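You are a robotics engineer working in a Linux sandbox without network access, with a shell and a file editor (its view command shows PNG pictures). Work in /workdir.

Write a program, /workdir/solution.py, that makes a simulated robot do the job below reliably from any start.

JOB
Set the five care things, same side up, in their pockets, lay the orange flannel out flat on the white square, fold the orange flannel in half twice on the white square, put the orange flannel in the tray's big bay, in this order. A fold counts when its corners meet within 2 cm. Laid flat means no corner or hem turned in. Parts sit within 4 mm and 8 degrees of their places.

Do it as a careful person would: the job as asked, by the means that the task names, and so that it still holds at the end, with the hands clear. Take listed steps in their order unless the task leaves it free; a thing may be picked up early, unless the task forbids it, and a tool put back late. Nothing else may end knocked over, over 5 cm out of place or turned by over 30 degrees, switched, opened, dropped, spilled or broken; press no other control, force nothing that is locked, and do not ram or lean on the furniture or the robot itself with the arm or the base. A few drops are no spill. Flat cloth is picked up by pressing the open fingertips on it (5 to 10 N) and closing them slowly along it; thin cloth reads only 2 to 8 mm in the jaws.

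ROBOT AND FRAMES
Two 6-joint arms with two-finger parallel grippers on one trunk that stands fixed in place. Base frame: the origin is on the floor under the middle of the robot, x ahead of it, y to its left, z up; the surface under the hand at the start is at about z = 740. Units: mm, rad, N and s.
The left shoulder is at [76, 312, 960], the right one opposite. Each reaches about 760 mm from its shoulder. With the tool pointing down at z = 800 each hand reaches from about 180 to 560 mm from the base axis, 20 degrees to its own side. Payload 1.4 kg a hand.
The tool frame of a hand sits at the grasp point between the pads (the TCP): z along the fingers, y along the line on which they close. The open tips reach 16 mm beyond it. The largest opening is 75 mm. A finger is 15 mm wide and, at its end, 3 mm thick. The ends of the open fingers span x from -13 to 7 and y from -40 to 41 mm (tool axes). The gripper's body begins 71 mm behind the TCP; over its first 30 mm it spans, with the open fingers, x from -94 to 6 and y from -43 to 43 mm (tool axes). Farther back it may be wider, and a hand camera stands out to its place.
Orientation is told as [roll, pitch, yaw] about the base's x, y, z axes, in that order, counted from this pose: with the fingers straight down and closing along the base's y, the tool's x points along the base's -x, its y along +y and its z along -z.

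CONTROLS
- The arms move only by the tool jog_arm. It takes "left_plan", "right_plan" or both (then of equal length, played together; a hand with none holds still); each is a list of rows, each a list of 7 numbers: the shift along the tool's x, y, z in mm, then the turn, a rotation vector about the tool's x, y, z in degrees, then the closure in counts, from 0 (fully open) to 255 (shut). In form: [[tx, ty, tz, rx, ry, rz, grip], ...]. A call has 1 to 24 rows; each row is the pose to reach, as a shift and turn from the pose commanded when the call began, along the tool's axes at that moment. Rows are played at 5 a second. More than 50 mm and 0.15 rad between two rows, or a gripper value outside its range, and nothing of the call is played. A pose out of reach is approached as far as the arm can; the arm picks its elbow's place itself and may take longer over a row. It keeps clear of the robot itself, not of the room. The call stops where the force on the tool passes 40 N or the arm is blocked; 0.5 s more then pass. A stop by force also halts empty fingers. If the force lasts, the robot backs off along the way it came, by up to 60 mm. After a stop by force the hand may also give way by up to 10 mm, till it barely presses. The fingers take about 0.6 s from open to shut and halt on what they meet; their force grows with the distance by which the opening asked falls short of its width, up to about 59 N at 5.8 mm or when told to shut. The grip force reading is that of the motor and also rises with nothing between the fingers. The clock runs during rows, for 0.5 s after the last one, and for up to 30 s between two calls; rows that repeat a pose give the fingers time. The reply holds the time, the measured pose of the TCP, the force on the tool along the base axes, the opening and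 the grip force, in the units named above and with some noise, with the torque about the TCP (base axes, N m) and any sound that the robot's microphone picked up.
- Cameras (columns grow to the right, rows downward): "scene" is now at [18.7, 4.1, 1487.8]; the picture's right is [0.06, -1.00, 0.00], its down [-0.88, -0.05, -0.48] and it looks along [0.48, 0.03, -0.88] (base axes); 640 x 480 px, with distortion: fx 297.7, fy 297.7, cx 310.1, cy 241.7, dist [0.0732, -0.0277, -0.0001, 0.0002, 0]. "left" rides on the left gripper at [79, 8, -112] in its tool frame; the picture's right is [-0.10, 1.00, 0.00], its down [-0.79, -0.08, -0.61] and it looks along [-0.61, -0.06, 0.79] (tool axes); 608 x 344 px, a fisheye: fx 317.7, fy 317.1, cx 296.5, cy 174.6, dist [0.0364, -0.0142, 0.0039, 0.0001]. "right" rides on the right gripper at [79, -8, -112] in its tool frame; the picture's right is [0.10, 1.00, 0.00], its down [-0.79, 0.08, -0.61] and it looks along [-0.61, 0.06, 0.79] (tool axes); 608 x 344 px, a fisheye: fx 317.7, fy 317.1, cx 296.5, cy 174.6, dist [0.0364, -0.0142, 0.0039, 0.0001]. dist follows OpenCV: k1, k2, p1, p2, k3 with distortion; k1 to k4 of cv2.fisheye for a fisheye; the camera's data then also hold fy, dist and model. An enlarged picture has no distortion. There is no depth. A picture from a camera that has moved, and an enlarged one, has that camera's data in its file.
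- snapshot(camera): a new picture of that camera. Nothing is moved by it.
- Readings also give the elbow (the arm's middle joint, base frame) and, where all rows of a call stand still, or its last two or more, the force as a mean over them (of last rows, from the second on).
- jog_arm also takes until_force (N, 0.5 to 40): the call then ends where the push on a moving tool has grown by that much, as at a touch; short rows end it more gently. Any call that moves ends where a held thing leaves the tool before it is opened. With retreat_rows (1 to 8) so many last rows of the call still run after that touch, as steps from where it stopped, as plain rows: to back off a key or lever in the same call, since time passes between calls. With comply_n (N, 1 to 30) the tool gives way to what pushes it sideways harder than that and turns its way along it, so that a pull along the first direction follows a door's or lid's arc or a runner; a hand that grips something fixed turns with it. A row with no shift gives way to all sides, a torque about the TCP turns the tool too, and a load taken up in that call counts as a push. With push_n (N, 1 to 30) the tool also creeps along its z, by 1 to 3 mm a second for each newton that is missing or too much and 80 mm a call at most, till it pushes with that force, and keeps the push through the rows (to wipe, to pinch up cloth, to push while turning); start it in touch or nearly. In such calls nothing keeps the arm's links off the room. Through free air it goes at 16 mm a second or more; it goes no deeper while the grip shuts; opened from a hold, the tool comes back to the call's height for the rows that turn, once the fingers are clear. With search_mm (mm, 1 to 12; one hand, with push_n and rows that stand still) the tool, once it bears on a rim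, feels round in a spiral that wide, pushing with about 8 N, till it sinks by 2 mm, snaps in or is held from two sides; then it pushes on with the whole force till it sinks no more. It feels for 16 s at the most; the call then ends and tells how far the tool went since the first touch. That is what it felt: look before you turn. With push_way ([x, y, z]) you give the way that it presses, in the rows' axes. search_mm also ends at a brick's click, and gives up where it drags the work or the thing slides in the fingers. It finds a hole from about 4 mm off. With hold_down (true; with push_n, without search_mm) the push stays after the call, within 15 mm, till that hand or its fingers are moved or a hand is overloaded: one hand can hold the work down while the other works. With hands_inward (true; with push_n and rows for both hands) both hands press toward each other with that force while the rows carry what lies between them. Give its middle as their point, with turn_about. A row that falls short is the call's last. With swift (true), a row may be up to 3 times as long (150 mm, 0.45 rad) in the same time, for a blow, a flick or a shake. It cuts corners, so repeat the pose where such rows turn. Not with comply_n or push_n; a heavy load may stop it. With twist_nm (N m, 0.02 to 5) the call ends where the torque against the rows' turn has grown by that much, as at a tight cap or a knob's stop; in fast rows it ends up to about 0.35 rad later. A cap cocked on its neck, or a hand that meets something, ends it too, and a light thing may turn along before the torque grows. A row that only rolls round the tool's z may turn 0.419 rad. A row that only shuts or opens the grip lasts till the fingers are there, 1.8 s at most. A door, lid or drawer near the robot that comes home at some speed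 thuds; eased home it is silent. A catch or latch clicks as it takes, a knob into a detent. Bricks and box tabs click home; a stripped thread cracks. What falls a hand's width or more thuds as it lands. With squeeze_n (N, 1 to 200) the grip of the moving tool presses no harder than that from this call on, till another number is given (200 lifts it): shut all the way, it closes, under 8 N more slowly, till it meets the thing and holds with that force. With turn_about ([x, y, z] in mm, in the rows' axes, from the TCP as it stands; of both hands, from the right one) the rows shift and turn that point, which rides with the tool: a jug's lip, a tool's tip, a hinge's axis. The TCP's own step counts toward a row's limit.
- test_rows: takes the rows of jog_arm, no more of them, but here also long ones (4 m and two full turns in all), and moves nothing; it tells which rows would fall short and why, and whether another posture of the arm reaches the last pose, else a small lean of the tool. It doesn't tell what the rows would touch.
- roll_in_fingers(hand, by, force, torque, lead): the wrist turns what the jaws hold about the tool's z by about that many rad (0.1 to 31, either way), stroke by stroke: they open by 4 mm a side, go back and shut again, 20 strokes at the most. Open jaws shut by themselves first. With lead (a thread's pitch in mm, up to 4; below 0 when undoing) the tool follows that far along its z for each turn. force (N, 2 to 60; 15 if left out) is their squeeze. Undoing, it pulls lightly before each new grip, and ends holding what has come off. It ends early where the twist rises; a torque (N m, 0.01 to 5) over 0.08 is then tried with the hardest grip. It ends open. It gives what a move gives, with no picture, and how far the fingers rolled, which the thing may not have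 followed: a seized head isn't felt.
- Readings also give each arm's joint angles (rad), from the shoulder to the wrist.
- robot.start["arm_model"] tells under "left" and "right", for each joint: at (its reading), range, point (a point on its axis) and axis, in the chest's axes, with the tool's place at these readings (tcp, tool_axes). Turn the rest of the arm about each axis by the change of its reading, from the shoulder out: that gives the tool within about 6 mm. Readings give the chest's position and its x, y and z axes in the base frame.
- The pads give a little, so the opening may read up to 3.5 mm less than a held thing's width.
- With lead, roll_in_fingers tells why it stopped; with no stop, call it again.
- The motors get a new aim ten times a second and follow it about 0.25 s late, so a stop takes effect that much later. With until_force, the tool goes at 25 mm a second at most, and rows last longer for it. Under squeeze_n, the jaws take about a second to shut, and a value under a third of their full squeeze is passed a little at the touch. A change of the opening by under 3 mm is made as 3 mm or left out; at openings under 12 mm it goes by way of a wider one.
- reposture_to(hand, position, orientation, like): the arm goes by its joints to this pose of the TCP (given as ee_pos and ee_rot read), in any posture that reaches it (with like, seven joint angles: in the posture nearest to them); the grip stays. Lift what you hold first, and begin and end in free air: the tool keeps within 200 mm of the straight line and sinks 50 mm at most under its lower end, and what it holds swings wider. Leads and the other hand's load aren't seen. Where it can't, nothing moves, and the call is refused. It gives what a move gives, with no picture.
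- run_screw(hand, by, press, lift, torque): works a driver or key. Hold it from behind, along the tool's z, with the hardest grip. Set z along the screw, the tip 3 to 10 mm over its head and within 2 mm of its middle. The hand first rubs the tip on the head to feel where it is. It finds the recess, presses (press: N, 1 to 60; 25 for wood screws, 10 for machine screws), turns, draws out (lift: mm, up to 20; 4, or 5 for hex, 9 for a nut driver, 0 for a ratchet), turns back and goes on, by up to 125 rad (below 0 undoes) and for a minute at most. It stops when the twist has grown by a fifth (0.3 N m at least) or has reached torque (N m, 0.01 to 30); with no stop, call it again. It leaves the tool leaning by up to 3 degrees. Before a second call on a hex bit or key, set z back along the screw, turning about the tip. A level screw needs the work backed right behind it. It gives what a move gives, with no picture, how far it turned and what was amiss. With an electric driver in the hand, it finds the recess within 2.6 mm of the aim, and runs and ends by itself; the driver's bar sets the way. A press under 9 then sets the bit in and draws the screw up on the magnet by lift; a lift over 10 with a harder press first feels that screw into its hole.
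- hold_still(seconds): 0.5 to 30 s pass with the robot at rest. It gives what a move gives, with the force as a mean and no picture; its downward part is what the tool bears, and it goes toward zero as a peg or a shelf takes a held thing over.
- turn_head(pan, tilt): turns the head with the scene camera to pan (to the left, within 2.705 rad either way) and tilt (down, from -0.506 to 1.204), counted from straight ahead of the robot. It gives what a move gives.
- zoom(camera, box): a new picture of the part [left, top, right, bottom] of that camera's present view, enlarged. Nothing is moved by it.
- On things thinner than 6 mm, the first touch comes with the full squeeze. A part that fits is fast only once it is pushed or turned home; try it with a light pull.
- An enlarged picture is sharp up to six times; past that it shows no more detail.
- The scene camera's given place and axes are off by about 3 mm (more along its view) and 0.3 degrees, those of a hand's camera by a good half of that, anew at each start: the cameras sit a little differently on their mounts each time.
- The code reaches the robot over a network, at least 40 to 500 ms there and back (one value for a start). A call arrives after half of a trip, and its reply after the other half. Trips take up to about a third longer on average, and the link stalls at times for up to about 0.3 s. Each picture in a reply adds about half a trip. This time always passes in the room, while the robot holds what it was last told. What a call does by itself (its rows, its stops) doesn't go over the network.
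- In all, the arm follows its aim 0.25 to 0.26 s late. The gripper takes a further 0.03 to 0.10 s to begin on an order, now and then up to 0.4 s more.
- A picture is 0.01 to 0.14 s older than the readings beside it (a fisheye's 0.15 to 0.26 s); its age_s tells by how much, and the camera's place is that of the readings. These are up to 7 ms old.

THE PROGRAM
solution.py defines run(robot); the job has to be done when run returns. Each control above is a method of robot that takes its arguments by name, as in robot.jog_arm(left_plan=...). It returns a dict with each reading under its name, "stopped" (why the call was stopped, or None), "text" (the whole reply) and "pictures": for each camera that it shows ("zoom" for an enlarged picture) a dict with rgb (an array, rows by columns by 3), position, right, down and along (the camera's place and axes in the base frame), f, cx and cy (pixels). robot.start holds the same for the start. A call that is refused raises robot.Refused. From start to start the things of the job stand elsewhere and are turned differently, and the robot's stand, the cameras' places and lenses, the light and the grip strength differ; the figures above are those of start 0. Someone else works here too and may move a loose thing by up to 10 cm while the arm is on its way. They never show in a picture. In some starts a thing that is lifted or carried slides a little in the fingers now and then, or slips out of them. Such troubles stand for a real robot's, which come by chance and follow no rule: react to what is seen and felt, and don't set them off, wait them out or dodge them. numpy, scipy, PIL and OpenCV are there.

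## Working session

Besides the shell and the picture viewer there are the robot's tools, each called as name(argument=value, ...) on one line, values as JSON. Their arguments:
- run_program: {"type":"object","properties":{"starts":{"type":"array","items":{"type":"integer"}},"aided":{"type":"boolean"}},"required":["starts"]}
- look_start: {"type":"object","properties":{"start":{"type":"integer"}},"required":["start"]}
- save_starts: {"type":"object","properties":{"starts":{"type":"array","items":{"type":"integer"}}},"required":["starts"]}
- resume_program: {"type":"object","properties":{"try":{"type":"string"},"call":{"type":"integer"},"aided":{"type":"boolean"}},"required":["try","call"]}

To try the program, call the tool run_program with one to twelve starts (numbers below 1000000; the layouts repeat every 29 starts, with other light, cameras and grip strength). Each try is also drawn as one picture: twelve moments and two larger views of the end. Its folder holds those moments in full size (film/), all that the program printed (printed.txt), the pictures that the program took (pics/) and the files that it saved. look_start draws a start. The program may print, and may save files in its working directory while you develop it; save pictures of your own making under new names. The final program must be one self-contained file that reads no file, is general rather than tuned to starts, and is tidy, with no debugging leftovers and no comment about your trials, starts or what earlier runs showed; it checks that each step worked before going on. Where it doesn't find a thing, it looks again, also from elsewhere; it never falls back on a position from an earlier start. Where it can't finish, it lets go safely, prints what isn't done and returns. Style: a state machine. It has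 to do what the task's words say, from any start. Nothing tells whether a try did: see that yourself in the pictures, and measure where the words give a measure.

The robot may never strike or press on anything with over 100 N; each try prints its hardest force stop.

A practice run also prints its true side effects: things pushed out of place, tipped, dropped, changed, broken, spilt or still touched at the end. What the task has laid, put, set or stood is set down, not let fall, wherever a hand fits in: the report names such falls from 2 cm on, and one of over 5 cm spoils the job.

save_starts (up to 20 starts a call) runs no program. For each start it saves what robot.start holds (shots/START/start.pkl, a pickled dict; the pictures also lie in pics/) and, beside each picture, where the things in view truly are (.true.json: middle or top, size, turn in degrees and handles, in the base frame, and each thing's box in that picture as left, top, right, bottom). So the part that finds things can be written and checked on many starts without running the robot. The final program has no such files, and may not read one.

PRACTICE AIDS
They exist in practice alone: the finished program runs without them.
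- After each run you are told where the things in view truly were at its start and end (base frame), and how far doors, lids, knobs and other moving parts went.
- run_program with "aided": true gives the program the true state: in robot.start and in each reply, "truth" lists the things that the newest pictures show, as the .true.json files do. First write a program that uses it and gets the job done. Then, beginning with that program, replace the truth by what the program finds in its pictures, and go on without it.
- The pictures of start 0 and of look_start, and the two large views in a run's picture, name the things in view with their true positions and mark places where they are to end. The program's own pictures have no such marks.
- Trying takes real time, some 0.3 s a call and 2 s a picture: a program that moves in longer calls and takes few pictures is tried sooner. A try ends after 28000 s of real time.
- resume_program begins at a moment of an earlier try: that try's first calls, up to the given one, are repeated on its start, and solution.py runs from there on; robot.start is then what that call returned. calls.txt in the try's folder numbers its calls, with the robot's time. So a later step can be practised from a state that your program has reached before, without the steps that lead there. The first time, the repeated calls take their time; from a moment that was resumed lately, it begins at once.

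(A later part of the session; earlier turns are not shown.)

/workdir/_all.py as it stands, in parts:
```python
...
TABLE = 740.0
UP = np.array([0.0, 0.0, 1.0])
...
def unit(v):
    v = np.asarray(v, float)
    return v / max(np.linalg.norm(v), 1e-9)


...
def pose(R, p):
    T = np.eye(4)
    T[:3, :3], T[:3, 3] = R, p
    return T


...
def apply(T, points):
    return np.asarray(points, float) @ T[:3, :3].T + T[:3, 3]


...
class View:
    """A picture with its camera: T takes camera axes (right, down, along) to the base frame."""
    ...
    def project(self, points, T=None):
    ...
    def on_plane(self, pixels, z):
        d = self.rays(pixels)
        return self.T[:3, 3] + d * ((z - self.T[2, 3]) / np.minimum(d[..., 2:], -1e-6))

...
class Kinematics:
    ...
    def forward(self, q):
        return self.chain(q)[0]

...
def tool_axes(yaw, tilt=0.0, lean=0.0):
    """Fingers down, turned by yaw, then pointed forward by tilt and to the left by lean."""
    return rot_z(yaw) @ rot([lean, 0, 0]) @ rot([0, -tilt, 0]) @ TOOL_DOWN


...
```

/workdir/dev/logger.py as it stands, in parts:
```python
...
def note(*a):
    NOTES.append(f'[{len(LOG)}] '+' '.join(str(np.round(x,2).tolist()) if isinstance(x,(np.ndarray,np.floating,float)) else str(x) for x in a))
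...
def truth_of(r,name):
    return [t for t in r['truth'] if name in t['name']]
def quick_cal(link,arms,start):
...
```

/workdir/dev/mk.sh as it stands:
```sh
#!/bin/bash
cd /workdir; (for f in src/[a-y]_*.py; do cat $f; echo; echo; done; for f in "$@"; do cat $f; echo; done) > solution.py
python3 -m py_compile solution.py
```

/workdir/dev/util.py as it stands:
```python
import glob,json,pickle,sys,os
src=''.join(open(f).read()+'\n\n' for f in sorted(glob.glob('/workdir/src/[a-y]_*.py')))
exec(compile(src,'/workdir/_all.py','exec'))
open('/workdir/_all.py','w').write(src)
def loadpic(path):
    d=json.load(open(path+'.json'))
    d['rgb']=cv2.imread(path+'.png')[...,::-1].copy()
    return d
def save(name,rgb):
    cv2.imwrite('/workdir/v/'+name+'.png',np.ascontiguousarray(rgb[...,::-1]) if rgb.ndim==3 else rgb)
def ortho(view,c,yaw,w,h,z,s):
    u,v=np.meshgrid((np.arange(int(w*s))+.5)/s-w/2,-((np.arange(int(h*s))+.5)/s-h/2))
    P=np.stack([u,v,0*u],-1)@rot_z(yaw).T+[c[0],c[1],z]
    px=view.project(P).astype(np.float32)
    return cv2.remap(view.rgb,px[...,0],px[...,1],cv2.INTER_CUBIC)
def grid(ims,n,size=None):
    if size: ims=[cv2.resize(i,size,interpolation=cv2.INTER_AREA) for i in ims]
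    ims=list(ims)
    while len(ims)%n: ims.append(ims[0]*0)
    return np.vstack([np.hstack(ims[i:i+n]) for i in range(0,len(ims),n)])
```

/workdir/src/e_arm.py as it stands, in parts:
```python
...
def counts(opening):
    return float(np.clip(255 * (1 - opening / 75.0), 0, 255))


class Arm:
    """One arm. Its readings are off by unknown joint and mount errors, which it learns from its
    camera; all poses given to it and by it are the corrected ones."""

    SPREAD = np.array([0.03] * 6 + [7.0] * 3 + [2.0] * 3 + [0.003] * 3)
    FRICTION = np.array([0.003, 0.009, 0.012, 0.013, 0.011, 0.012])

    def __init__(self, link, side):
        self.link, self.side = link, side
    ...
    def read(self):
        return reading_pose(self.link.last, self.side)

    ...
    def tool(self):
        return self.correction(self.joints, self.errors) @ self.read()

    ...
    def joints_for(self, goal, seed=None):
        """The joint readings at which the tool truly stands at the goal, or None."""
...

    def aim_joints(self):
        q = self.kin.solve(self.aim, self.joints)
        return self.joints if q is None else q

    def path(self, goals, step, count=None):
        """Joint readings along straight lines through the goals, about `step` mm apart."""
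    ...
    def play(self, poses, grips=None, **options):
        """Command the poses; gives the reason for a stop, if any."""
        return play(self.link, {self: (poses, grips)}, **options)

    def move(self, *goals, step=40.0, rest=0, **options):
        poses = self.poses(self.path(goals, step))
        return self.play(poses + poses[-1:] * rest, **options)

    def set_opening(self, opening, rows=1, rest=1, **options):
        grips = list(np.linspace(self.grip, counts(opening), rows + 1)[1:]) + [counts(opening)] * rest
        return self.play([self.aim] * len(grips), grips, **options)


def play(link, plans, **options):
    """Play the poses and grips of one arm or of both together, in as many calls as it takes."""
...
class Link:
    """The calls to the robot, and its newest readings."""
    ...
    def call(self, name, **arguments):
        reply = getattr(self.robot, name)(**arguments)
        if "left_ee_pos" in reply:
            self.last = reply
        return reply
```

```bash
cd /workdir; cat > dev/t8.py <<'EOF'
from util import *
d=pickle.load(open('/workdir/shots/0/start.pkl','rb')); v=View(d['pictures']['scene']); l=View(d['pictures']['left'])
for z in(850,870,890,900,910): print(z,v.on_plane(np.array([[141,372],[483,392],[90,313],[540,340],[310,327]]),z)[:,:2].round().tolist(), l.on_plane(np.array([[150,27],[50,60]]),z)[:,:2].round().tolist())
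EOF
cd dev; python3 t8.py; cd ..
cat >> dev/logger.py <<'EOF'
def scene_zoom(link,p,half):
    if not hasattr(link,'sv'): link.sv=View(link.call('snapshot',camera='scene')['pictures']['scene'])
    c=link.sv.project(np.array(p,float)); c=np.clip(c,[half,half*.75],[640-half,480-half*.75])
    r=link.call('zoom',camera='scene',box=[int(c[0]-half),int(c[1]-half*.75),int(c[0]+half),int(c[1]+half*.75)])
    f=truth_of(r,'orange')
    if f: note('cloth',f[0]['own_corners'],f[0]['lies_open'],f[0]['top_z'],{k:v for k,v in f[0].items() if k not in('name','centre','corners','own_corners','lies_open','top_z','box')})
    return f[0] if f else None
def together(link,goals,step=30,rest=0,grips=None,**o):
    n=max(len(a.path(g,step)) for a,g in goals.items())
    plans={}
    for a,g in goals.items():
        k=max(1,math.ceil(n/len(g)))
        ps=[a.kin.forward(q) for q in a.path(g,step,k)]
        plans[a]=(ps+ps[-1:]*rest,None)
    return play(link,plans,**o)
def st(a,tag): note(tag,a.side,str(a.link.last['stopped'])[:60],'tool',a.tool[:3,3],'F',a.force,'open',a.opening,a.link.last[a.side+'_grasp_force'])
def park(*arms):
    for a in arms: a.move(pose(tool_axes(0),[260,a.sign*460,958]))
def save_cal(arms): note('CAL',repr({a.side:np.round(a.errors,5).tolist() for a in arms}))
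EOF
cat > dev/e5.py <<'EOF'
@guarded
def run(robot):
    link=Link(robot); L,R=Arm(link,'left'),Arm(link,'right')
    quick_cal(link,[L,R],robot.start); save_cal([L,R])
    sq=np.array(truth_of(robot.start,'square')[0]['top'])
    f=scene_zoom(link,sq,85); C=np.array(f['own_corners'])
    u=unit(C[3]-C[0]); w=np.cross(u,UP)
    pr=C[0]+18*u+18*w; pl=C[3]-18*u+18*w
    G=lambda p,z,yaw=0:pose(tool_axes(yaw),[p[0],p[1],z])
    L.grip=R.grip=counts(8)
    L.move(G(pl,830)); R.move(G(pr,830,0.3))
    together(link,{L:[G(pl,764)],R:[G(pr,764,0.3)]},step=15,rest=2)
    play(link,{L:([L.aim]*6,None),R:([R.aim]*6,None)},push_n=4); st(L,'press'); st(R,'press')
    scene_zoom(link,sq,85)
    tl=sq+[-107,107,0]; tr=sq+[-107,-107,0]
    together(link,{L:[G(tl,L.tool[2,3])],R:[G(tr,R.tool[2,3],0.3)]},step=8,push_n=4); st(L,'drag'); st(R,'drag')
    scene_zoom(link,sq,85)
    together(link,{L:[G(tl,830)],R:[G(tr,830,0.3)]},step=15)
    park(L,R)
    scene_zoom(link,sq,85)
EOF
dev/mk.sh dev/logger.py dev/e5.py
cat > dev/show.py <<'EOF'
import sys,glob,cv2,numpy as np
run=sys.argv[1]
if run=='last': run=sorted(glob.glob('/workdir/runs/*/'))[-1]
else: run=glob.glob(f'/workdir/runs/{run}*/')[0]
pat=sys.argv[2]; sl=eval('np.s_['+(sys.argv[3] if len(sys.argv)>3 else ':')+']'); n=int(sys.argv[4]) if len(sys.argv)>4 else 2
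fs=sorted([f for p in pat.split(',') for f in glob.glob(run+f'pics/*{p}.png')],key=lambda f:int(f.split('/')[-1].split('_')[0]))[sl]
W=min(640,1320//n); ims=[]
H=max(int(cv2.imread(f).shape[0]*W/cv2.imread(f).shape[1]) for f in fs)
for f in fs:
    im=cv2.imread(f); k=min(W/im.shape[1],H/im.shape[0]); im=cv2.resize(im,None,fx=k,fy=k,interpolation=cv2.INTER_AREA)[:H,:W]
    im=np.clip(255*(im/255.)**0.8,0,255).astype(np.uint8)
    o=np.zeros((H,W,3),np.uint8); o[:im.shape[0],:im.shape[1]]=im
    cv2.putText(o,f.split('/')[-1][:-4],(4,16),0,.5,(0,255,255),1); ims.append(o)
while len(ims)%n: ims.append(ims[0]*0)
cv2.imwrite('/workdir/v/o.png',np.vstack([np.hstack(ims[i:i+n]) for i in range(0,len(ims),n)]))
EOF
```

```text
850 [[59.0, 333.0], [65.0, -316.0], [166.0, 475.0], [168.0, -449.0], [160.0, 13.0]] [[201.0, 371.0], [204.0, 269.0]]
870 [[58.0, 322.0], [64.0, -306.0], [161.0, 461.0], [164.0, -434.0], [156.0, 13.0]] [[199.0, 380.0], [201.0, 288.0]]
890 [[56.0, 312.0], [62.0, -296.0], [156.0, 446.0], [159.0, -420.0], [152.0, 13.0]] [[196.0, 390.0], [199.0, 306.0]]
900 [[56.0, 307.0], [62.0, -291.0], [154.0, 439.0], [157.0, -413.0], [149.0, 12.0]] [[195.0, 395.0], [197.0, 316.0]]
910 [[55.0, 302.0], [61.0, -286.0], [152.0, 431.0], [154.0, -406.0], [147.0, 12.0]] [[194.0, 400.0], [196.0, 325.0]]
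```

run_program(starts=[0], aided=true)

```text
start 0: the program ran to its end; ended at 39 s after 23 calls; force stops 0; side effects: none; picture: runs/008_start0/film.png
truly, at the start (base frame, mm): wooden care tray middle [550.0, -190.0, 751.0], turned 153.0 degrees; small wax tin middle [418.0, 399.0, 753.0], turned -83.0 degrees; crepe eraser middle [727.0, -449.0, 754.0], turned 77.0 degrees; small wax tin middle [494.0, -426.0, 753.0], turned 133.0 degrees; cream jar middle [551.0, 378.0, 764.0], turned -99.0 degrees; welt brush middle [682.0, 381.0, 758.0], turned 80.0 degrees; orange flannel middle [468.0, 167.0, 749.0], its own corners [[376.0, 80.0, 741.0], [512.0, 12.0, 743.0], [565.0, 255.0, 741.0], [421.0, 317.0, 741.0]], 57% lying open; white square top [397.0, 180.0, 740.0], turned -90.0 degrees; tray's big bay top [609.0, -220.0, 745.0], turned 153.0 degrees
truly, at the end (base frame, mm): wooden care tray middle [550.0, -190.0, 751.0], turned 153.0 degrees; small wax tin middle [418.0, 399.0, 753.0], turned -83.0 degrees; crepe eraser middle [727.0, -449.0, 754.0], turned 77.0 degrees; small wax tin middle [494.0, -426.0, 753.0], turned 133.0 degrees; cream jar middle [551.0, 378.0, 764.0], turned -99.0 degrees; welt brush middle [682.0, 381.0, 758.0], turned 80.0 degrees; orange flannel middle [468.0, 167.0, 749.0], its own corners [[376.0, 80.0, 741.0], [512.0, 12.0, 743.0], [565.0, 255.0, 741.0], [421.0, 317.0, 741.0]], 57% lying open; white square top [397.0, 180.0, 740.0], turned -90.0 degrees; tray's big bay top [609.0, -220.0, 745.0], turned 153.0 degrees
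EXC
```

```bash
cd /workdir; tail -n +12 $(ls -d runs/*/ | tail -1)notes.txt; python3 dev/show.py last zoom
```

```text
[19] errors [-0.81, -0.11, 0.47, -0.06, -2.15, 1.4] [0.43, -1.99, -0.31, -2.56, -1.12, 0.13]
[20] CAL {'left': [0.01775, -0.01114, 0.01145, -0.05013, 0.03016, -0.03357, -9.18701, 0.2563, 1.3279, 0.03017, 0.90428, -0.79717, -0.0046, 0.00031, 8e-05], 'right': [-0.01412, -0.00201, 0.00813, -0.00101, -0.03753, 0.02451, 0.42688, -1.98571, -0.3058, -2.55998, -1.12481, 0.13341, 0.00063, -0.00242, 0.00059]}
[22] cloth [[376.0, 80.0, 741.0], [512.0, 12.0, 743.0], [565.0, 255.0, 741.0], [421.0, 317.0, 741.0]] 0.57 772.0 {}
[23] Traceback (most recent call last):
  File "solution.py", line 599, in run
    try: body(robot)
         ~~~~^^^^^^^
  File "solution.py", line 652, in run
    L.move(G(pl,830)); R.move(G(pr,830,0.3))
                       ~~~~~~^^^^^^^^^^^^^^^
  File "solution.py", line 542, in move
    poses = self.poses(self.path(goals, step))
                       ~~~~~~~~~^^^^^^^^^^^^^
  File "solution.py", line 508, in path
    raise Trouble(f"the {self.side} hand does not reach {np.round(goal[:3, 3])}")
<run_path>.Trouble: the right hand does not reach [397.  94. 830.]
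```

View /workdir/v/o.png

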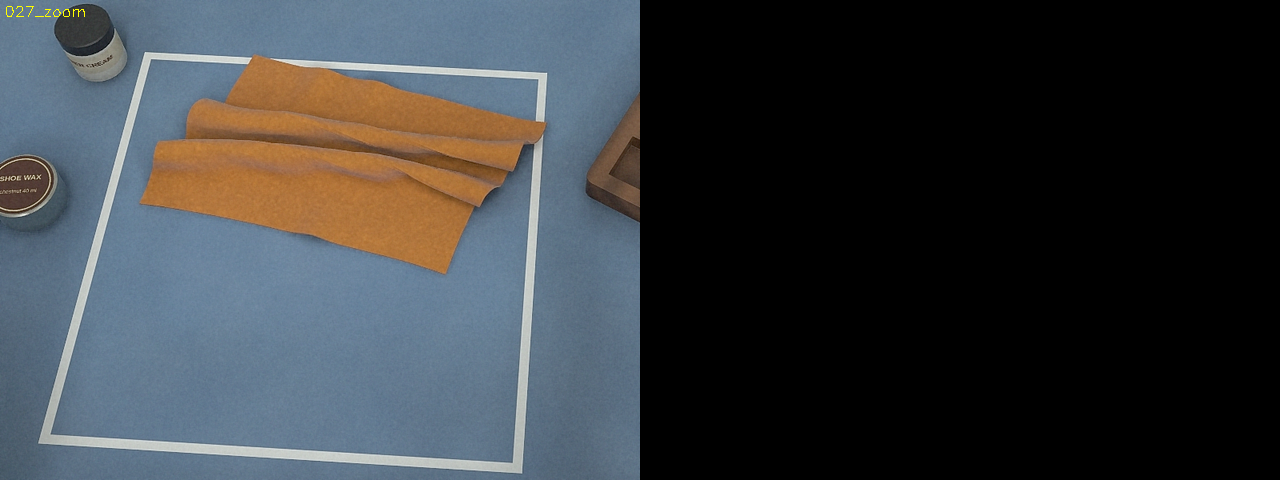

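```bash
cd /workdir; python3 - <<'EOF'
p='src/e_arm.py'; s=open(p).read()
s=s.replace('''    def aim_joints(self):''','''    def comfortable(self, goal, bend=0.62):
        """Whether the goal is in reach with room to spare in the elbow and the wrist."""
        q = self.joints_for(goal)
        return (q is not None and q[2] > bend
                and (q[3:] > self.kin.range[3:, 0] + 0.08).all() and (q[3:] < self.kin.range[3:, 1] - 0.08).all())

    def least_tilt(self, points, yaw, most=0.85, least=0.0):
        """The smallest tilt about the level closing line at which the fingertips reach all the points."""
        for tilt in np.arange(least, most + 0.01, 0.05):
            if all(self.comfortable(tips_at(p, yaw, tilt)) for p in points):
                return tilt
        return None

    def aim_joints(self):''')
s=s.replace('''class Arm:''','''TIP = np.array([3.0, 0.0, 16.0])


def tips_at(point, yaw, tilt=0.0):
    """The tool's pose with the middle between the fingertips at the point."""
    R = tool_axes(yaw, tilt)
    return pose(R, np.asarray(point, float) - R @ TIP)


class Arm:''')
open(p,'w').write(s)
EOF
cat >> dev/logger.py <<'EOF'
def P(p,z): return np.array([p[0],p[1],TABLE+z])
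def tip(a): return apply(a.tool,TIP)
EOF
cat > dev/e5.py <<'EOF'
@guarded
def run(robot):
    link=Link(robot); L,R=Arm(link,'left'),Arm(link,'right')
    quick_cal(link,[L,R],robot.start); save_cal([L,R])
    sq=np.array(truth_of(robot.start,'square')[0]['top'])
    f=scene_zoom(link,sq,85); C=np.array(f['own_corners'])
    u=unit(C[3]-C[0]); w=np.cross(u,UP)
    pr=C[0]+18*u+18*w; pl=C[3]-18*u+18*w
    tl=sq+[-107,107,0]; tr=sq+[-107,-107,0]
    yaw={L:0,R:0.4}; tilt={L:L.least_tilt([P(pl,0),P(tl,0)],0),R:R.least_tilt([P(pr,0),P(tr,0)],.4)}; note(tilt[L],tilt[R])
    G=lambda a,p,z:tips_at(P(p,z),yaw[a],tilt[a])
    L.grip=R.grip=counts(8)
    L.move(G(L,pl,70)); R.move(G(R,pr,70))
    together(link,{L:[G(L,pl,8)],R:[G(R,pr,8)]},step=15,rest=2)
    play(link,{L:([L.aim]*6,None),R:([R.aim]*6,None)},push_n=4); st(L,'press'); st(R,'press')
    scene_zoom(link,sq,85)
    together(link,{L:[G(L,tl,tip(L)[2]-TABLE)],R:[G(R,tr,tip(R)[2]-TABLE)]},step=8,push_n=4); st(L,'drag'); st(R,'drag')
    scene_zoom(link,sq,85)
    together(link,{L:[G(L,tl,70)],R:[G(R,tr,70)]},step=15)
    park(L,R)
    scene_zoom(link,sq,85)
EOF
dev/mk.sh dev/logger.py dev/e5.py
```

```text
(no output)
```

run_program(starts=[0], aided=true)

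```text
start 0: the program ran to its end; ended at 60 s after 33 calls; force stops 0; side effects: none; picture: runs/009_start0/film.png
truly, at the start (base frame, mm): wooden care tray middle [550.0, -190.0, 751.0], turned 153.0 degrees; small wax tin middle [418.0, 399.0, 753.0], turned -83.0 degrees; crepe eraser middle [727.0, -449.0, 754.0], turned 77.0 degrees; small wax tin middle [494.0, -426.0, 753.0], turned 133.0 degrees; cream jar middle [551.0, 378.0, 764.0], turned -99.0 degrees; welt brush middle [682.0, 381.0, 758.0], turned 80.0 degrees; orange flannel middle [468.0, 167.0, 749.0], its own corners [[376.0, 80.0, 741.0], [512.0, 12.0, 743.0], [565.0, 255.0, 741.0], [421.0, 317.0, 741.0]], 57% lying open; white square top [397.0, 180.0, 740.0], turned -90.0 degrees; tray's big bay top [609.0, -220.0, 745.0], turned 153.0 degrees
truly, at the end (base frame, mm): wooden care tray middle [550.0, -190.0, 751.0], turned 153.0 degrees; small wax tin middle [418.0, 399.0, 753.0], turned -83.0 degrees; crepe eraser middle [727.0, -449.0, 754.0], turned 77.0 degrees; small wax tin middle [494.0, -426.0, 753.0], turned 133.0 degrees; cream jar middle [551.0, 378.0, 764.0], turned -99.0 degrees; welt brush middle [682.0, 381.0, 758.0], turned 80.0 degrees; orange flannel middle [407.0, 182.0, 742.0], its own corners [[284.0, 61.0, 741.0], [534.0, 51.0, 741.0], [519.0, 307.0, 741.0], [279.0, 307.0, 742.0]], 95% lying open; white square top [397.0, 180.0, 740.0], turned -90.0 degrees; tray's big bay top [609.0, -220.0, 745.0], turned 153.0 degrees
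```

```bash
cd /workdir; tail -n +13 $(ls -d runs/*/ | tail -1)notes.txt; python3 dev/show.py last zoom 1: 3
```

```text
[20] CAL {'left': [0.01779, -0.01132, 0.01054, -0.04903, 0.02973, -0.03313, -9.18052, 0.38375, 0.91539, 0.08412, 1.05809, -0.96965, -0.0047, 0.00033, 3e-05], 'right': [-0.01304, -0.00805, 0.01239, -0.00014, -0.03742, 0.02567, 1.48344, -2.26124, -1.66263, -2.51045, -1.23122, 0.06339, 0.00071, -0.00209, 0.00063]}
[22] cloth [[376.0, 80.0, 741.0], [512.0, 12.0, 743.0], [565.0, 255.0, 741.0], [421.0, 317.0, 741.0]] 0.57 772.0 {}
[22] 0.0 0.2
[26] press left None tool [437.63, 297.11, 758.27] F [-0.08, 0.1, 2.56] open 7.3 0.1
[26] press right None tool [396.08, 93.0, 760.74] F [-2.67, -2.71, 3.2] open 7.3 0.8
[27] cloth [[376.0, 80.0, 741.0], [512.0, 13.0, 743.0], [565.0, 255.0, 741.0], [427.0, 321.0, 741.0]] 0.57 772.0 {}
[28] drag left None tool [297.64, 286.83, 758.13] F [2.9, 0.2, 4.1] open 7.3 0.0
[28] drag right None tool [305.94, 84.09, 760.82] F [3.3, 1.9, 8.6] open 7.3 0.1
[29] cloth [[290.0, 67.0, 741.0], [529.0, 49.0, 742.0], [521.0, 306.0, 741.0], [290.0, 310.0, 741.0]] 0.93 755.0 {}
[33] cloth [[284.0, 61.0, 741.0], [534.0, 51.0, 741.0], [519.0, 307.0, 741.0], [279.0, 307.0, 742.0]] 0.95 753.0 {}
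```

View /workdir/v/o.png

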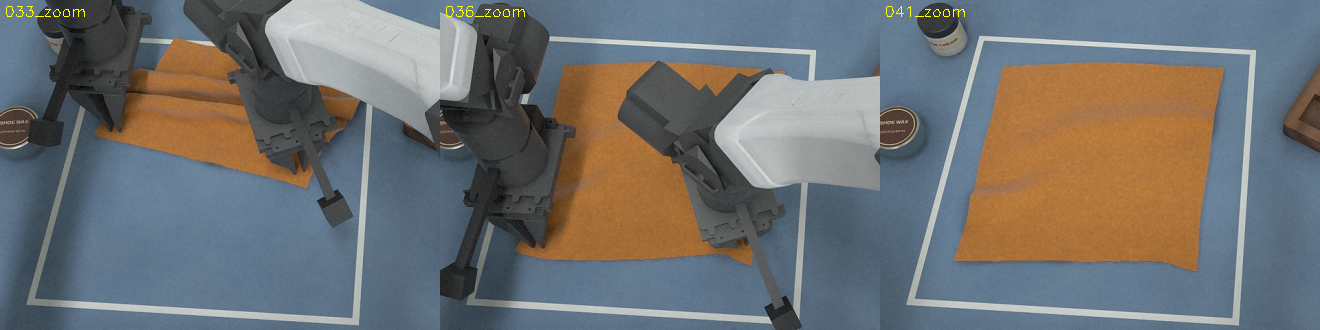

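```bash
cd /workdir; cat >> dev/logger.py <<'EOF'
class Lab:
    def __init__(s,robot):
        s.robot=robot; s.link=link=Link(robot); s.L,s.R=Arm(link,'left'),Arm(link,'right')
        quick_cal(link,[s.L,s.R],robot.start)
        s.sq=np.array(truth_of(robot.start,'square')[0]['top'],float)
        NOTES.clear()
    def look(s,at=None):
        f=scene_zoom(s.link,s.sq if at is None else at,85); return np.array(f['own_corners'])
    def drag(s,strokes,push=4,opening=8):
        tilt={a:a.least_tilt([P(p,0),P(q,0)],y) for a,(p,q,y) in strokes.items()}
        G=lambda a,k,z:tips_at(P(strokes[a][k],z),strokes[a][2],tilt[a])
        for a in strokes: a.grip=counts(opening)
        together(s.link,{a:[G(a,0,70)] for a in strokes},step=45)
        together(s.link,{a:[G(a,0,5)] for a in strokes},step=15,rest=2)
        play(s.link,{a:([a.aim]*6,None) for a in strokes},push_n=push)
        together(s.link,{a:[G(a,1,tip(a)[2]-TABLE)] for a in strokes},step=8,rest=3,push_n=push)
        for a in strokes: st(a,'drag')
        together(s.link,{a:[tips_at(tip(a)+[0,0,70],strokes[a][2],tilt[a])] for a in strokes},step=15)
    def flatten(s):
        C=s.look(); u=unit(C[3]-C[0]); w=np.cross(u,UP); L,R=s.L,s.R
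        s.drag({L:(C[3]-18*u+18*w,s.sq+[-107,107,0],0),R:(C[0]+18*u+18*w,s.sq+[-107,-107,0],.4)})
        park(L,R)
    def pinch(s,spots,opening=30,push=7,rows=10):
        for a in spots: a.grip=counts(opening)
        together(s.link,{a:[tips_at(P(p,60),y,t)] for a,(p,y,t) in spots.items()},step=45)
        together(s.link,{a:[tips_at(P(p,5),y,t)] for a,(p,y,t) in spots.items()},step=12,rest=2)
        play(s.link,{a:([a.aim]*8,None) for a in spots},push_n=push)
        play(s.link,{a:([a.aim]*(rows+3),list(np.linspace(a.grip,255,rows))+[255]*3) for a in spots},push_n=push)
        for a in spots: st(a,'pinch')
    def snap(s,*arms):
        for a in arms: s.link.call('snapshot',camera=a.side)
EOF
cat > dev/e6.py <<'EOF'
@guarded
def run(robot):
    b=Lab(robot); L,R,link=b.L,b.R,b.link
    b.flatten(); C=b.look()
    m=C.mean(0); ins=lambda i,d:C[i]+unit(m-C[i])*d
    b.drag({L:(ins(2,45),ins(2,20),-0.6),R:(ins(0,45),ins(0,20),0.9)}); park(L,R); C=b.look()
    b.drag({L:(ins(3,45),ins(3,20),-0.6),R:(ins(1,45),ins(1,20),0.4)}); park(L,R); C=b.look()
    u=unit(C[3]-C[0]); w=np.cross(u,UP)
    a0={L:C[3]-20*u+12*w,R:C[0]+20*u+12*w}; a1={L:C[2]-20*u-5*w,R:C[1]+20*u-5*w}
    yaw={L:0,R:0.0}
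    t0={a:a.least_tilt([P(a0[a],0)],yaw[a]) for a in yaw}; t1={a:a.least_tilt([P(a1[a],0)],yaw[a]) for a in yaw}; note(t0.values(),t1.values())
    b.pinch({a:(a0[a],yaw[a],t0[a]) for a in yaw}); b.snap(L,R)
    def at(a,s): 
        k=(1-math.cos(math.pi*s))/2
        return tips_at(P(a0[a]+(a1[a]-a0[a])*k,10*s+95*math.sin(math.pi*s)),yaw[a],t0[a]+(t1[a]-t0[a])*k)
    together(link,{a:[at(a,s) for s in(.1,.2,.3)] for a in yaw},step=12,rest=2); st(L,'up'); st(R,'up'); b.snap(L,R); b.look()
    together(link,{a:[at(a,s) for s in(.4,.5,.6,.7,.8,.9,1)] for a in yaw},step=14,rest=2); st(L,'over'); st(R,'over'); b.snap(L,R); b.look()
    play(link,{a:([a.aim]*5,[counts(25)]*5) for a in yaw}); b.snap(L,R)
    together(link,{a:[tips_at(tip(a)+[15,0,70],yaw[a],t1[a])] for a in yaw},step=12)
    park(L,R); b.look()
EOF
dev/mk.sh dev/logger.py dev/e6.py
```

```text
(no output)
```

run_program(starts=[0], aided=true)

```text
start 0: the program ran to its end; ended at 119 s after 63 calls; force stops 0; side effects: none; picture: runs/010_start0/film.png
truly, at the start (base frame, mm): wooden care tray middle [550.0, -190.0, 751.0], turned 153.0 degrees; small wax tin middle [418.0, 399.0, 753.0], turned -83.0 degrees; crepe eraser middle [727.0, -449.0, 754.0], turned 77.0 degrees; small wax tin middle [494.0, -426.0, 753.0], turned 133.0 degrees; cream jar middle [551.0, 378.0, 764.0], turned -99.0 degrees; welt brush middle [682.0, 381.0, 758.0], turned 80.0 degrees; orange flannel middle [468.0, 167.0, 749.0], its own corners [[376.0, 80.0, 741.0], [512.0, 12.0, 743.0], [565.0, 255.0, 741.0], [421.0, 317.0, 741.0]], 57% lying open; white square top [397.0, 180.0, 740.0], turned -90.0 degrees; tray's big bay top [609.0, -220.0, 745.0], turned 153.0 degrees
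truly, at the end (base frame, mm): wooden care tray middle [550.0, -190.0, 751.0], turned 153.0 degrees; small wax tin middle [418.0, 399.0, 753.0], turned -83.0 degrees; crepe eraser middle [727.0, -449.0, 754.0], turned 77.0 degrees; small wax tin middle [494.0, -426.0, 753.0], turned 133.0 degrees; cream jar middle [551.0, 378.0, 764.0], turned -99.0 degrees; welt brush middle [682.0, 381.0, 758.0], turned 80.0 degrees; orange flannel middle [426.0, 183.0, 741.0], its own corners [[304.0, 52.0, 741.0], [556.0, 53.0, 741.0], [541.0, 306.0, 741.0], [292.0, 307.0, 742.0]], 98% lying open; white square top [397.0, 180.0, 740.0], turned -90.0 degrees; tray's big bay top [609.0, -220.0, 745.0], turned 153.0 degrees
EXC
```

```bash
cd /workdir; cat $(ls -d runs/*/ | tail -1)notes.txt; python3 dev/show.py last zoom,left,right -12: 3
```

```text
[22] cloth [[376.0, 80.0, 741.0], [512.0, 12.0, 743.0], [565.0, 255.0, 741.0], [421.0, 317.0, 741.0]] 0.57 772.0 {}
[26] drag left None tool [298.43, 286.61, 758.34] F [2.7, 1.07, 5.53] open 7.3 0.0
[26] drag right None tool [303.57, 82.88, 761.17] F [4.07, 1.88, 7.98] open 7.8 0.0
[30] cloth [[283.0, 61.0, 741.0], [531.0, 44.0, 742.0], [524.0, 301.0, 741.0], [296.0, 308.0, 743.0]] 0.94 754.0 {}
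[34] drag left None tool [508.74, 282.25, 758.89] F [-4.54, -1.15, 5.32] open 7.1 0.0
[34] drag right None tool [301.38, 82.57, 761.17] F [2.38, 3.16, 5.5] open 7.8 0.0
[38] cloth [[284.0, 61.0, 741.0], [540.0, 55.0, 742.0], [541.0, 313.0, 741.0], [287.0, 311.0, 745.0]] 1.0 748.0 {}
[42] drag left None tool [313.99, 289.76, 758.41] F [2.35, -3.08, 6.64] open 7.3 0.1
[42] drag right None tool [518.65, 73.3, 760.19] F [-3.21, -0.29, 5.49] open 7.7 0.0
[46] cloth [[305.0, 59.0, 741.0], [558.0, 52.0, 741.0], [541.0, 306.0, 741.0], [292.0, 305.0, 742.0]] 0.97 748.0 {}
[46] dict_values([np.float64(0.0), np.float64(0.0)]) dict_values([np.float64(0.05), np.float64(0.65)])
[50] pinch left None tool [299.63, 290.35, 758.04] F [1.08, -0.1, 7.84] open 0.0 45.5
[50] pinch right None tool [316.91, 76.56, 759.5] F [-0.14, -0.12, 7.97] open 0.0 45.2
[53] up left None tool [358.67, 287.08, 833.71] F [-1.68, -0.28, 0.54] open 0.0 44.8
[53] up right None tool [366.18, 76.84, 828.55] F [-0.18, -0.28, -0.68] open 0.0 45.1
[56] cloth [[304.0, 52.0, 741.0], [556.0, 53.0, 741.0], [541.0, 306.0, 741.0], [292.0, 307.0, 742.0]] 0.98 748.0 {}
[57] over left None tool [539.95, 286.27, 767.51] F [-3.99, -0.16, 0.37] open 0.0 45.0
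[57] over right None tool [546.49, 67.68, 763.78] F [-1.14, -0.53, 0.78] open 0.0 45.4
[60] cloth [[304.0, 52.0, 741.0], [556.0, 53.0, 741.0], [541.0, 306.0, 741.0], [292.0, 307.0, 742.0]] 0.98 748.0 {}
[63] Traceback (most recent call last):
  File "solution.py", line 621, in run
    try: body(robot)
         ~~~~^^^^^^^
  File "solution.py", line 715, in run
    together(link,{a:[tips_at(tip(a)+[15,0,70],yaw[a],t1[a])] for a in yaw},step=12)
    ~~~~~~~~^^^^^^^^^^^^^^^^^^^^^^^^^^^^^^^^^^^^^^^^^^^^^^^^^^^^^^^^^^^^^^^^^^^^^^^^
  File "solution.py", line 652, in together
    n=max(len(a.path(g,step)) for a,g in goals.items())
  File "solution.py", line 652, in <genexpr>
    n=max(len(a.path(g,step)) for a,g in goals.items())
              ~~~~~~^^^^^^^^
  File "solution.py", line 530, in path
    raise Trouble(f"the {self.side} hand does not reach {np.round(goal[:3, 3])}")
<run_path>.Trouble: the left hand does not reach [554. 288. 835.]
```

View /workdir/v/o.png

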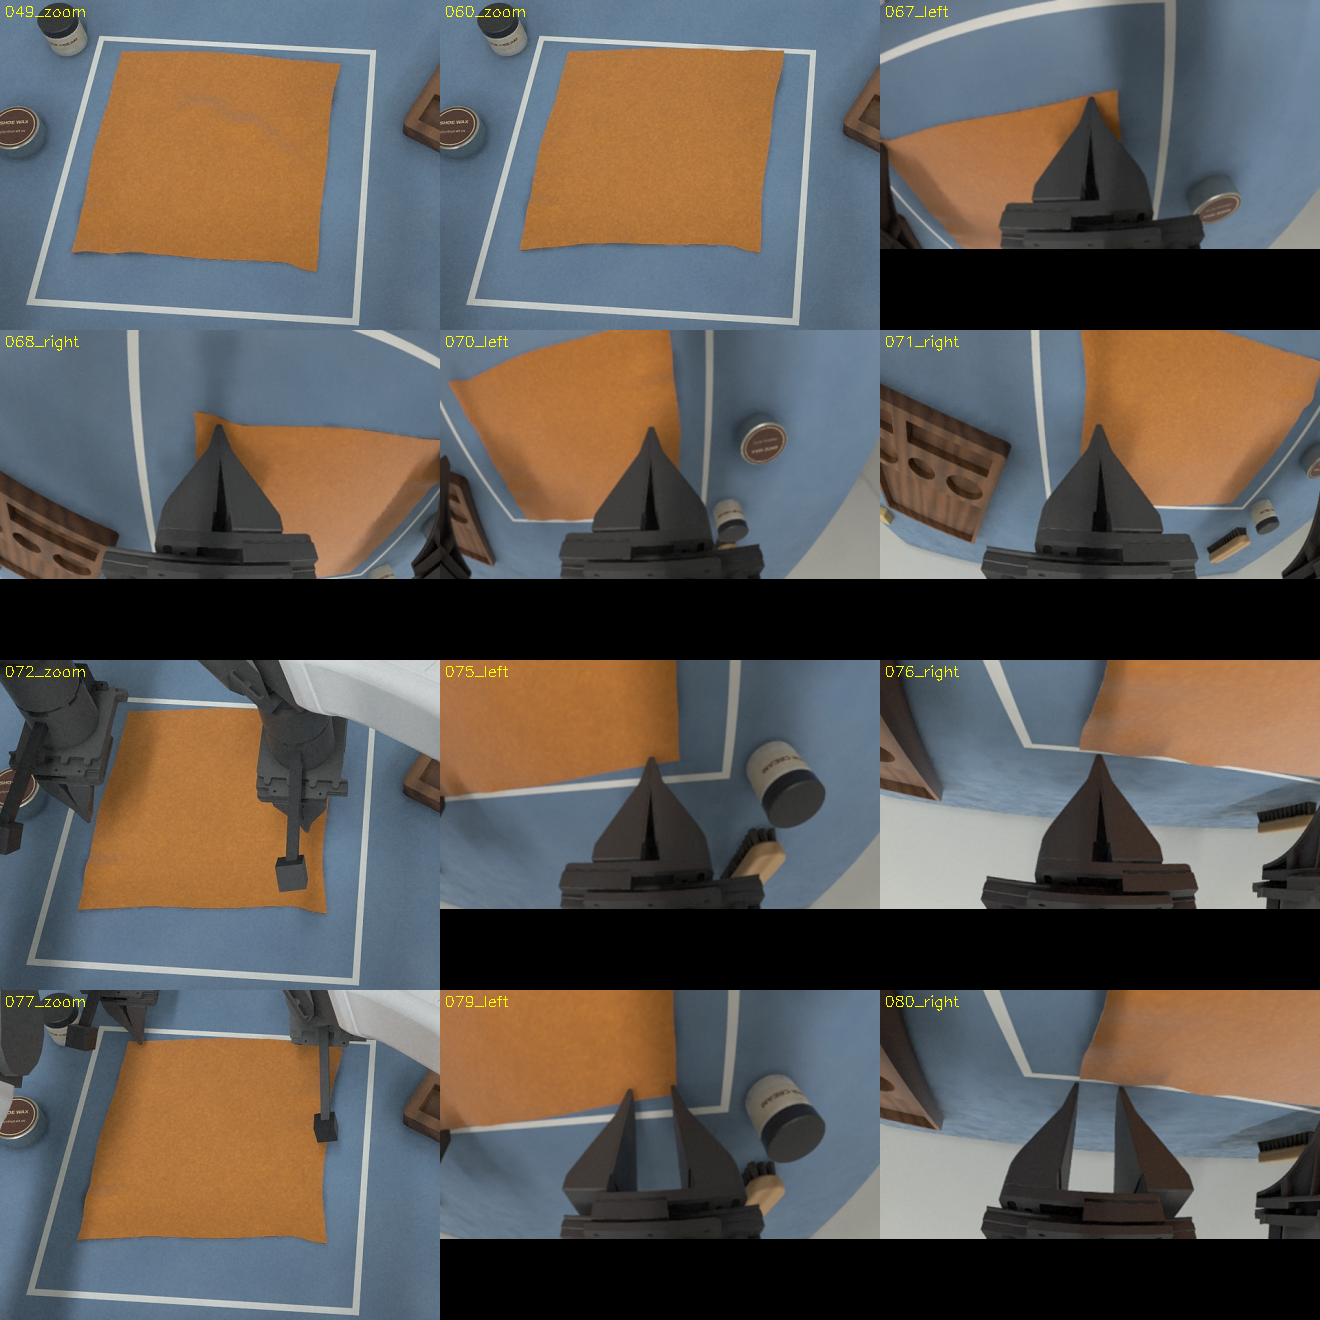

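```bash
cd /workdir; cat > dev/e7.py <<'EOF'
@guarded
def run(robot):
    b=Lab(robot); L,R,link=b.L,b.R,b.link
    b.flatten(); C=b.look()
    for op,push,rows,yaw,inset in[(75,7,18,0,20),(50,7,18,0,20),(60,10,18,0,40),(40,10,20,0,20),(60,4,8,0,20),(60,7,18,-1.57,40),(45,7,18,-1.57,30)]:
        u=unit(C[3]-C[0]); w=np.cross(u,UP)
        p=C[3]-70*u+inset*w
        note('TRY',op,push,rows,yaw,inset)
        b.pinch({L:(p,yaw,0)},op,push,rows)
        L.move(tips_at(P(p,40),yaw),step=8,rest=3); st(L,'up'); b.snap(L); b.look()
        L.move(tips_at(P(p,5),yaw),step=8,rest=1); L.set_opening(op,3)
        L.move(tips_at(P(p,120),yaw),step=20); C=b.look()
EOF
dev/mk.sh dev/logger.py dev/e7.py
```

```text
(no output)
```

run_program(starts=[0], aided=true)

```text
start 0: the program ran to its end; ended at 236 s after 107 calls; force stops 0; side effects: none; picture: runs/011_start0/film.png
truly, at the start (base frame, mm): wooden care tray middle [550.0, -190.0, 751.0], turned 153.0 degrees; small wax tin middle [418.0, 399.0, 753.0], turned -83.0 degrees; crepe eraser middle [727.0, -449.0, 754.0], turned 77.0 degrees; small wax tin middle [494.0, -426.0, 753.0], turned 133.0 degrees; cream jar middle [551.0, 378.0, 764.0], turned -99.0 degrees; welt brush middle [682.0, 381.0, 758.0], turned 80.0 degrees; orange flannel middle [468.0, 167.0, 749.0], its own corners [[376.0, 80.0, 741.0], [512.0, 12.0, 743.0], [565.0, 255.0, 741.0], [421.0, 317.0, 741.0]], 57% lying open; white square top [397.0, 180.0, 740.0], turned -90.0 degrees; tray's big bay top [609.0, -220.0, 745.0], turned 153.0 degrees
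truly, at the end (base frame, mm): wooden care tray middle [550.0, -190.0, 751.0], turned 153.0 degrees; small wax tin middle [418.0, 399.0, 753.0], turned -83.0 degrees; crepe eraser middle [727.0, -449.0, 754.0], turned 77.0 degrees; small wax tin middle [494.0, -426.0, 753.0], turned 133.0 degrees; cream jar middle [551.0, 378.0, 764.0], turned -99.0 degrees; welt brush middle [682.0, 381.0, 758.0], turned 80.0 degrees; orange flannel middle [354.0, 173.0, 747.0], its own corners [[225.0, 74.0, 741.0], [444.0, 38.0, 741.0], [482.0, 292.0, 741.0], [249.0, 216.0, 743.0]], 76% lying open; white square top [397.0, 180.0, 740.0], turned -90.0 degrees; tray's big bay top [609.0, -220.0, 745.0], turned 153.0 degrees
```

```bash
cd /workdir; tail -n +4 $(ls -d runs/*/ | tail -1)notes.txt; python3 dev/show.py last left -7: 3
```

```text
[30] cloth [[284.0, 61.0, 741.0], [532.0, 46.0, 742.0], [522.0, 302.0, 741.0], [294.0, 306.0, 742.0]] 0.93 754.0 {}
[30] TRY 75 7 18 0 20
[34] pinch left None tool [306.96, 234.24, 757.63] F [0.09, 0.39, 8.12] open 3.4 11.0
[35] up left None tool [317.21, 233.72, 791.87] F [0.13, 0.42, -1.38] open 3.4 10.8
[37] cloth [[259.0, 106.0, 741.0], [510.0, 47.0, 741.0], [524.0, 304.0, 741.0], [295.0, 259.0, 741.0]] 0.83 791.0 {}
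[41] cloth [[268.0, 80.0, 741.0], [519.0, 47.0, 741.0], [527.0, 303.0, 741.0], [288.0, 290.0, 750.0]] 0.92 758.0 {}
[41] TRY 50 7 18 0 20
[45] pinch left None tool [308.88, 221.13, 760.28] F [1.34, 1.03, 8.49] open 3.7 22.4
[46] up left None tool [305.04, 216.95, 792.67] F [0.43, 0.06, -1.46] open 3.7 22.5
[48] cloth [[257.0, 103.0, 741.0], [509.0, 49.0, 742.0], [512.0, 306.0, 741.0], [272.0, 245.0, 741.0]] 0.83 791.0 {}
[52] cloth [[257.0, 93.0, 741.0], [509.0, 50.0, 742.0], [513.0, 306.0, 741.0], [267.0, 268.0, 744.0]] 0.86 763.0 {}
[52] TRY 60 10 18 0 40
[56] pinch left None tool [302.86, 198.18, 758.16] F [0.98, 1.69, 10.69] open 3.1 41.2
[57] up left None tool [308.66, 192.98, 791.51] F [0.51, -0.19, -1.24] open 3.1 41.2
[59] cloth [[250.0, 118.0, 741.0], [498.0, 51.0, 742.0], [505.0, 307.0, 741.0], [266.0, 240.0, 741.0]] 0.78 790.0 {}
[63] cloth [[254.0, 89.0, 741.0], [505.0, 50.0, 741.0], [511.0, 307.0, 741.0], [265.0, 274.0, 744.0]] 0.87 757.0 {}
[63] TRY 40 10 20 0 20
[67] pinch left None tool [282.0, 204.67, 758.3] F [0.78, 1.75, 10.61] open 2.4 47.7
[68] up left None tool [288.68, 197.88, 792.03] F [0.04, -0.26, -0.93] open 2.4 47.7
[70] cloth [[254.0, 88.0, 741.0], [505.0, 50.0, 741.0], [509.0, 307.0, 741.0], [262.0, 254.0, 743.0]] 0.85 789.0 {}
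[74] cloth [[250.0, 87.0, 741.0], [503.0, 51.0, 741.0], [501.0, 306.0, 741.0], [255.0, 249.0, 743.0]] 0.85 760.0 {}
[74] TRY 60 4 8 0 20
[78] pinch left None tool [279.4, 170.84, 757.84] F [0.55, 0.42, 5.1] open 3.6 24.9
[79] up left None tool [276.51, 176.8, 793.6] F [0.22, -0.01, -1.13] open 3.6 25.6
[81] cloth [[234.0, 107.0, 741.0], [486.0, 49.0, 741.0], [486.0, 303.0, 741.0], [258.0, 206.0, 741.0]] 0.76 804.0 {}
[85] cloth [[244.0, 73.0, 741.0], [492.0, 48.0, 741.0], [487.0, 303.0, 741.0], [251.0, 212.0, 744.0]] 0.83 778.0 {}
[85] TRY 60 7 18 -1.57 40
[89] pinch left None tool [285.62, 139.36, 757.95] F [-0.88, -0.84, 8.01] open 2.2 58.7
[90] up left None tool [289.96, 134.98, 791.79] F [0.14, -0.15, -1.19] open 2.2 59.3
[92] cloth [[277.0, 73.0, 768.0], [462.0, 43.0, 741.0], [486.0, 295.0, 741.0], [251.0, 212.0, 744.0]] 0.72 798.0 {}
[96] cloth [[237.0, 75.0, 741.0], [462.0, 42.0, 741.0], [487.0, 295.0, 741.0], [250.0, 213.0, 743.0]] 0.76 781.0 {}
[96] TRY 45 7 18 -1.57 30
[100] pinch left None tool [273.75, 137.99, 758.04] F [-1.04, -0.49, 8.02] open 2.2 58.9
[101] up left None tool [275.23, 136.61, 791.81] F [0.21, -0.18, -1.01] open 2.2 58.7
[103] cloth [[258.0, 73.0, 764.0], [443.0, 38.0, 741.0], [482.0, 291.0, 741.0], [249.0, 216.0, 743.0]] 0.72 802.0 {}
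[107] cloth [[225.0, 74.0, 741.0], [444.0, 38.0, 741.0], [482.0, 292.0, 741.0], [249.0, 216.0, 743.0]] 0.76 784.0 {}
```

View /workdir/v/o.png

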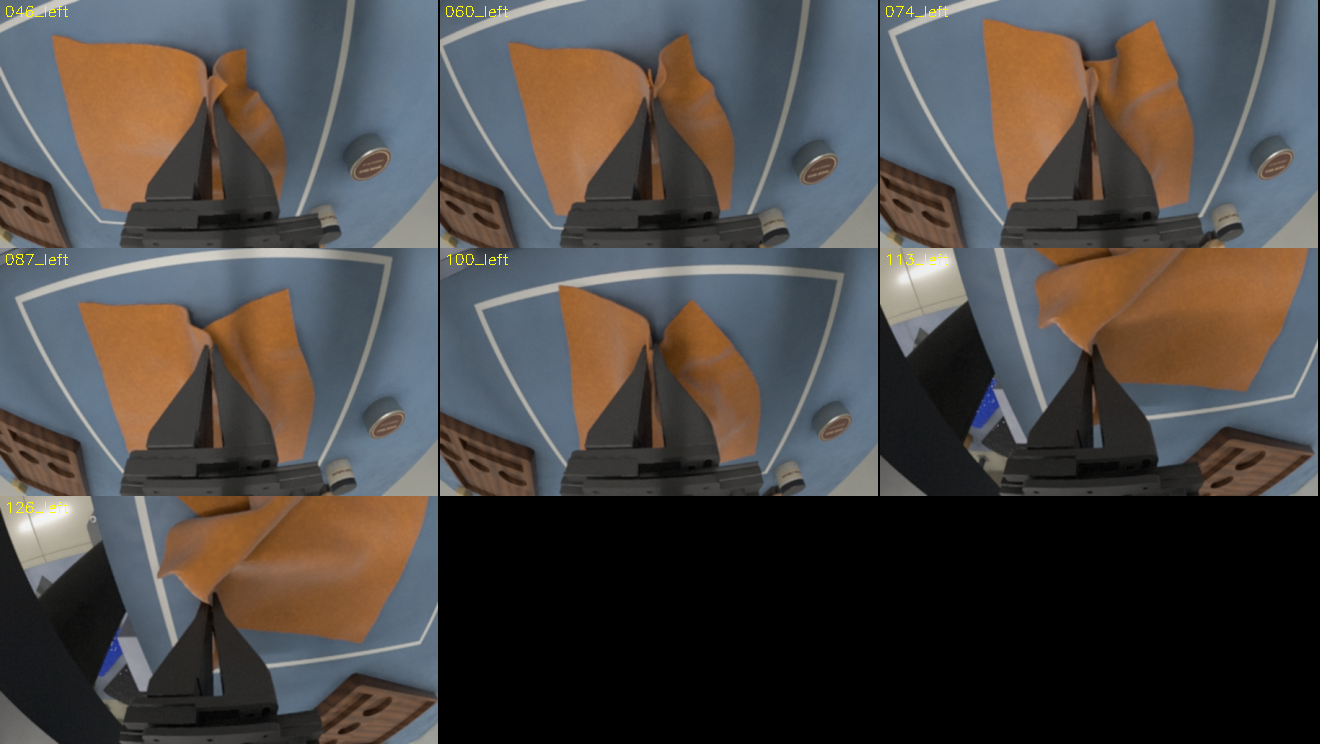

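```bash
cd /workdir; cat >> dev/logger.py <<'EOF'
import os,re
def start_no():
    m=re.search(r'start(\d+)',os.getcwd()); return int(m.group(1)) if m else -1
def flat2(b):
    L,R=b.L,b.R
    b.flatten(); C=b.look()
    m=C.mean(0); ins=lambda i,d:C[i]+unit(m-C[i])*d
    b.drag({L:(ins(2,45),ins(2,25),-0.6),R:(ins(0,45),ins(0,20),0.9)}); park(L,R); return b.look()
EOF
cat > dev/e8.py <<'EOF'
@guarded
def run(robot):
    print(os.getcwd(), os.listdir('.'), os.path.exists('/workdir/dev'))
EOF
dev/mk.sh dev/logger.py dev/e8.py
```

```text
(no output)
```

run_program(starts=[29])

```text
start 29: the program ran to its end; ended at 0 s after 0 calls; force stops 0; side effects: none; picture: runs/012_start29/film.png
truly, at the start (base frame, mm): wooden care tray middle [550.0, -190.0, 751.0], turned 153.0 degrees; small wax tin middle [418.0, 399.0, 753.0], turned -83.0 degrees; crepe eraser middle [727.0, -449.0, 754.0], turned 77.0 degrees; small wax tin middle [494.0, -426.0, 753.0], turned 133.0 degrees; cream jar middle [551.0, 378.0, 764.0], turned -99.0 degrees; welt brush middle [682.0, 381.0, 758.0], turned 80.0 degrees; orange flannel middle [468.0, 167.0, 749.0], its own corners [[376.0, 80.0, 741.0], [512.0, 12.0, 743.0], [565.0, 255.0, 741.0], [421.0, 317.0, 741.0]], 57% lying open; white square top [397.0, 180.0, 740.0], turned -90.0 degrees; tray's big bay top [609.0, -220.0, 745.0], turned 153.0 degrees
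truly, at the end (base frame, mm): wooden care tray middle [550.0, -190.0, 751.0], turned 153.0 degrees; small wax tin middle [418.0, 399.0, 753.0], turned -83.0 degrees; crepe eraser middle [727.0, -449.0, 754.0], turned 77.0 degrees; small wax tin middle [494.0, -426.0, 753.0], turned 133.0 degrees; cream jar middle [551.0, 378.0, 764.0], turned -99.0 degrees; welt brush middle [682.0, 381.0, 758.0], turned 80.0 degrees; orange flannel middle [468.0, 167.0, 749.0], its own corners [[376.0, 80.0, 741.0], [512.0, 12.0, 743.0], [565.0, 255.0, 741.0], [421.0, 317.0, 741.0]], 57% lying open; white square top [397.0, 180.0, 740.0], turned -90.0 degrees; tray's big bay top [609.0, -220.0, 745.0], turned 153.0 degrees
/workdir/runs/012_start29 ['.link', 'solution.py', 'printed.txt', 'pics'] True
```

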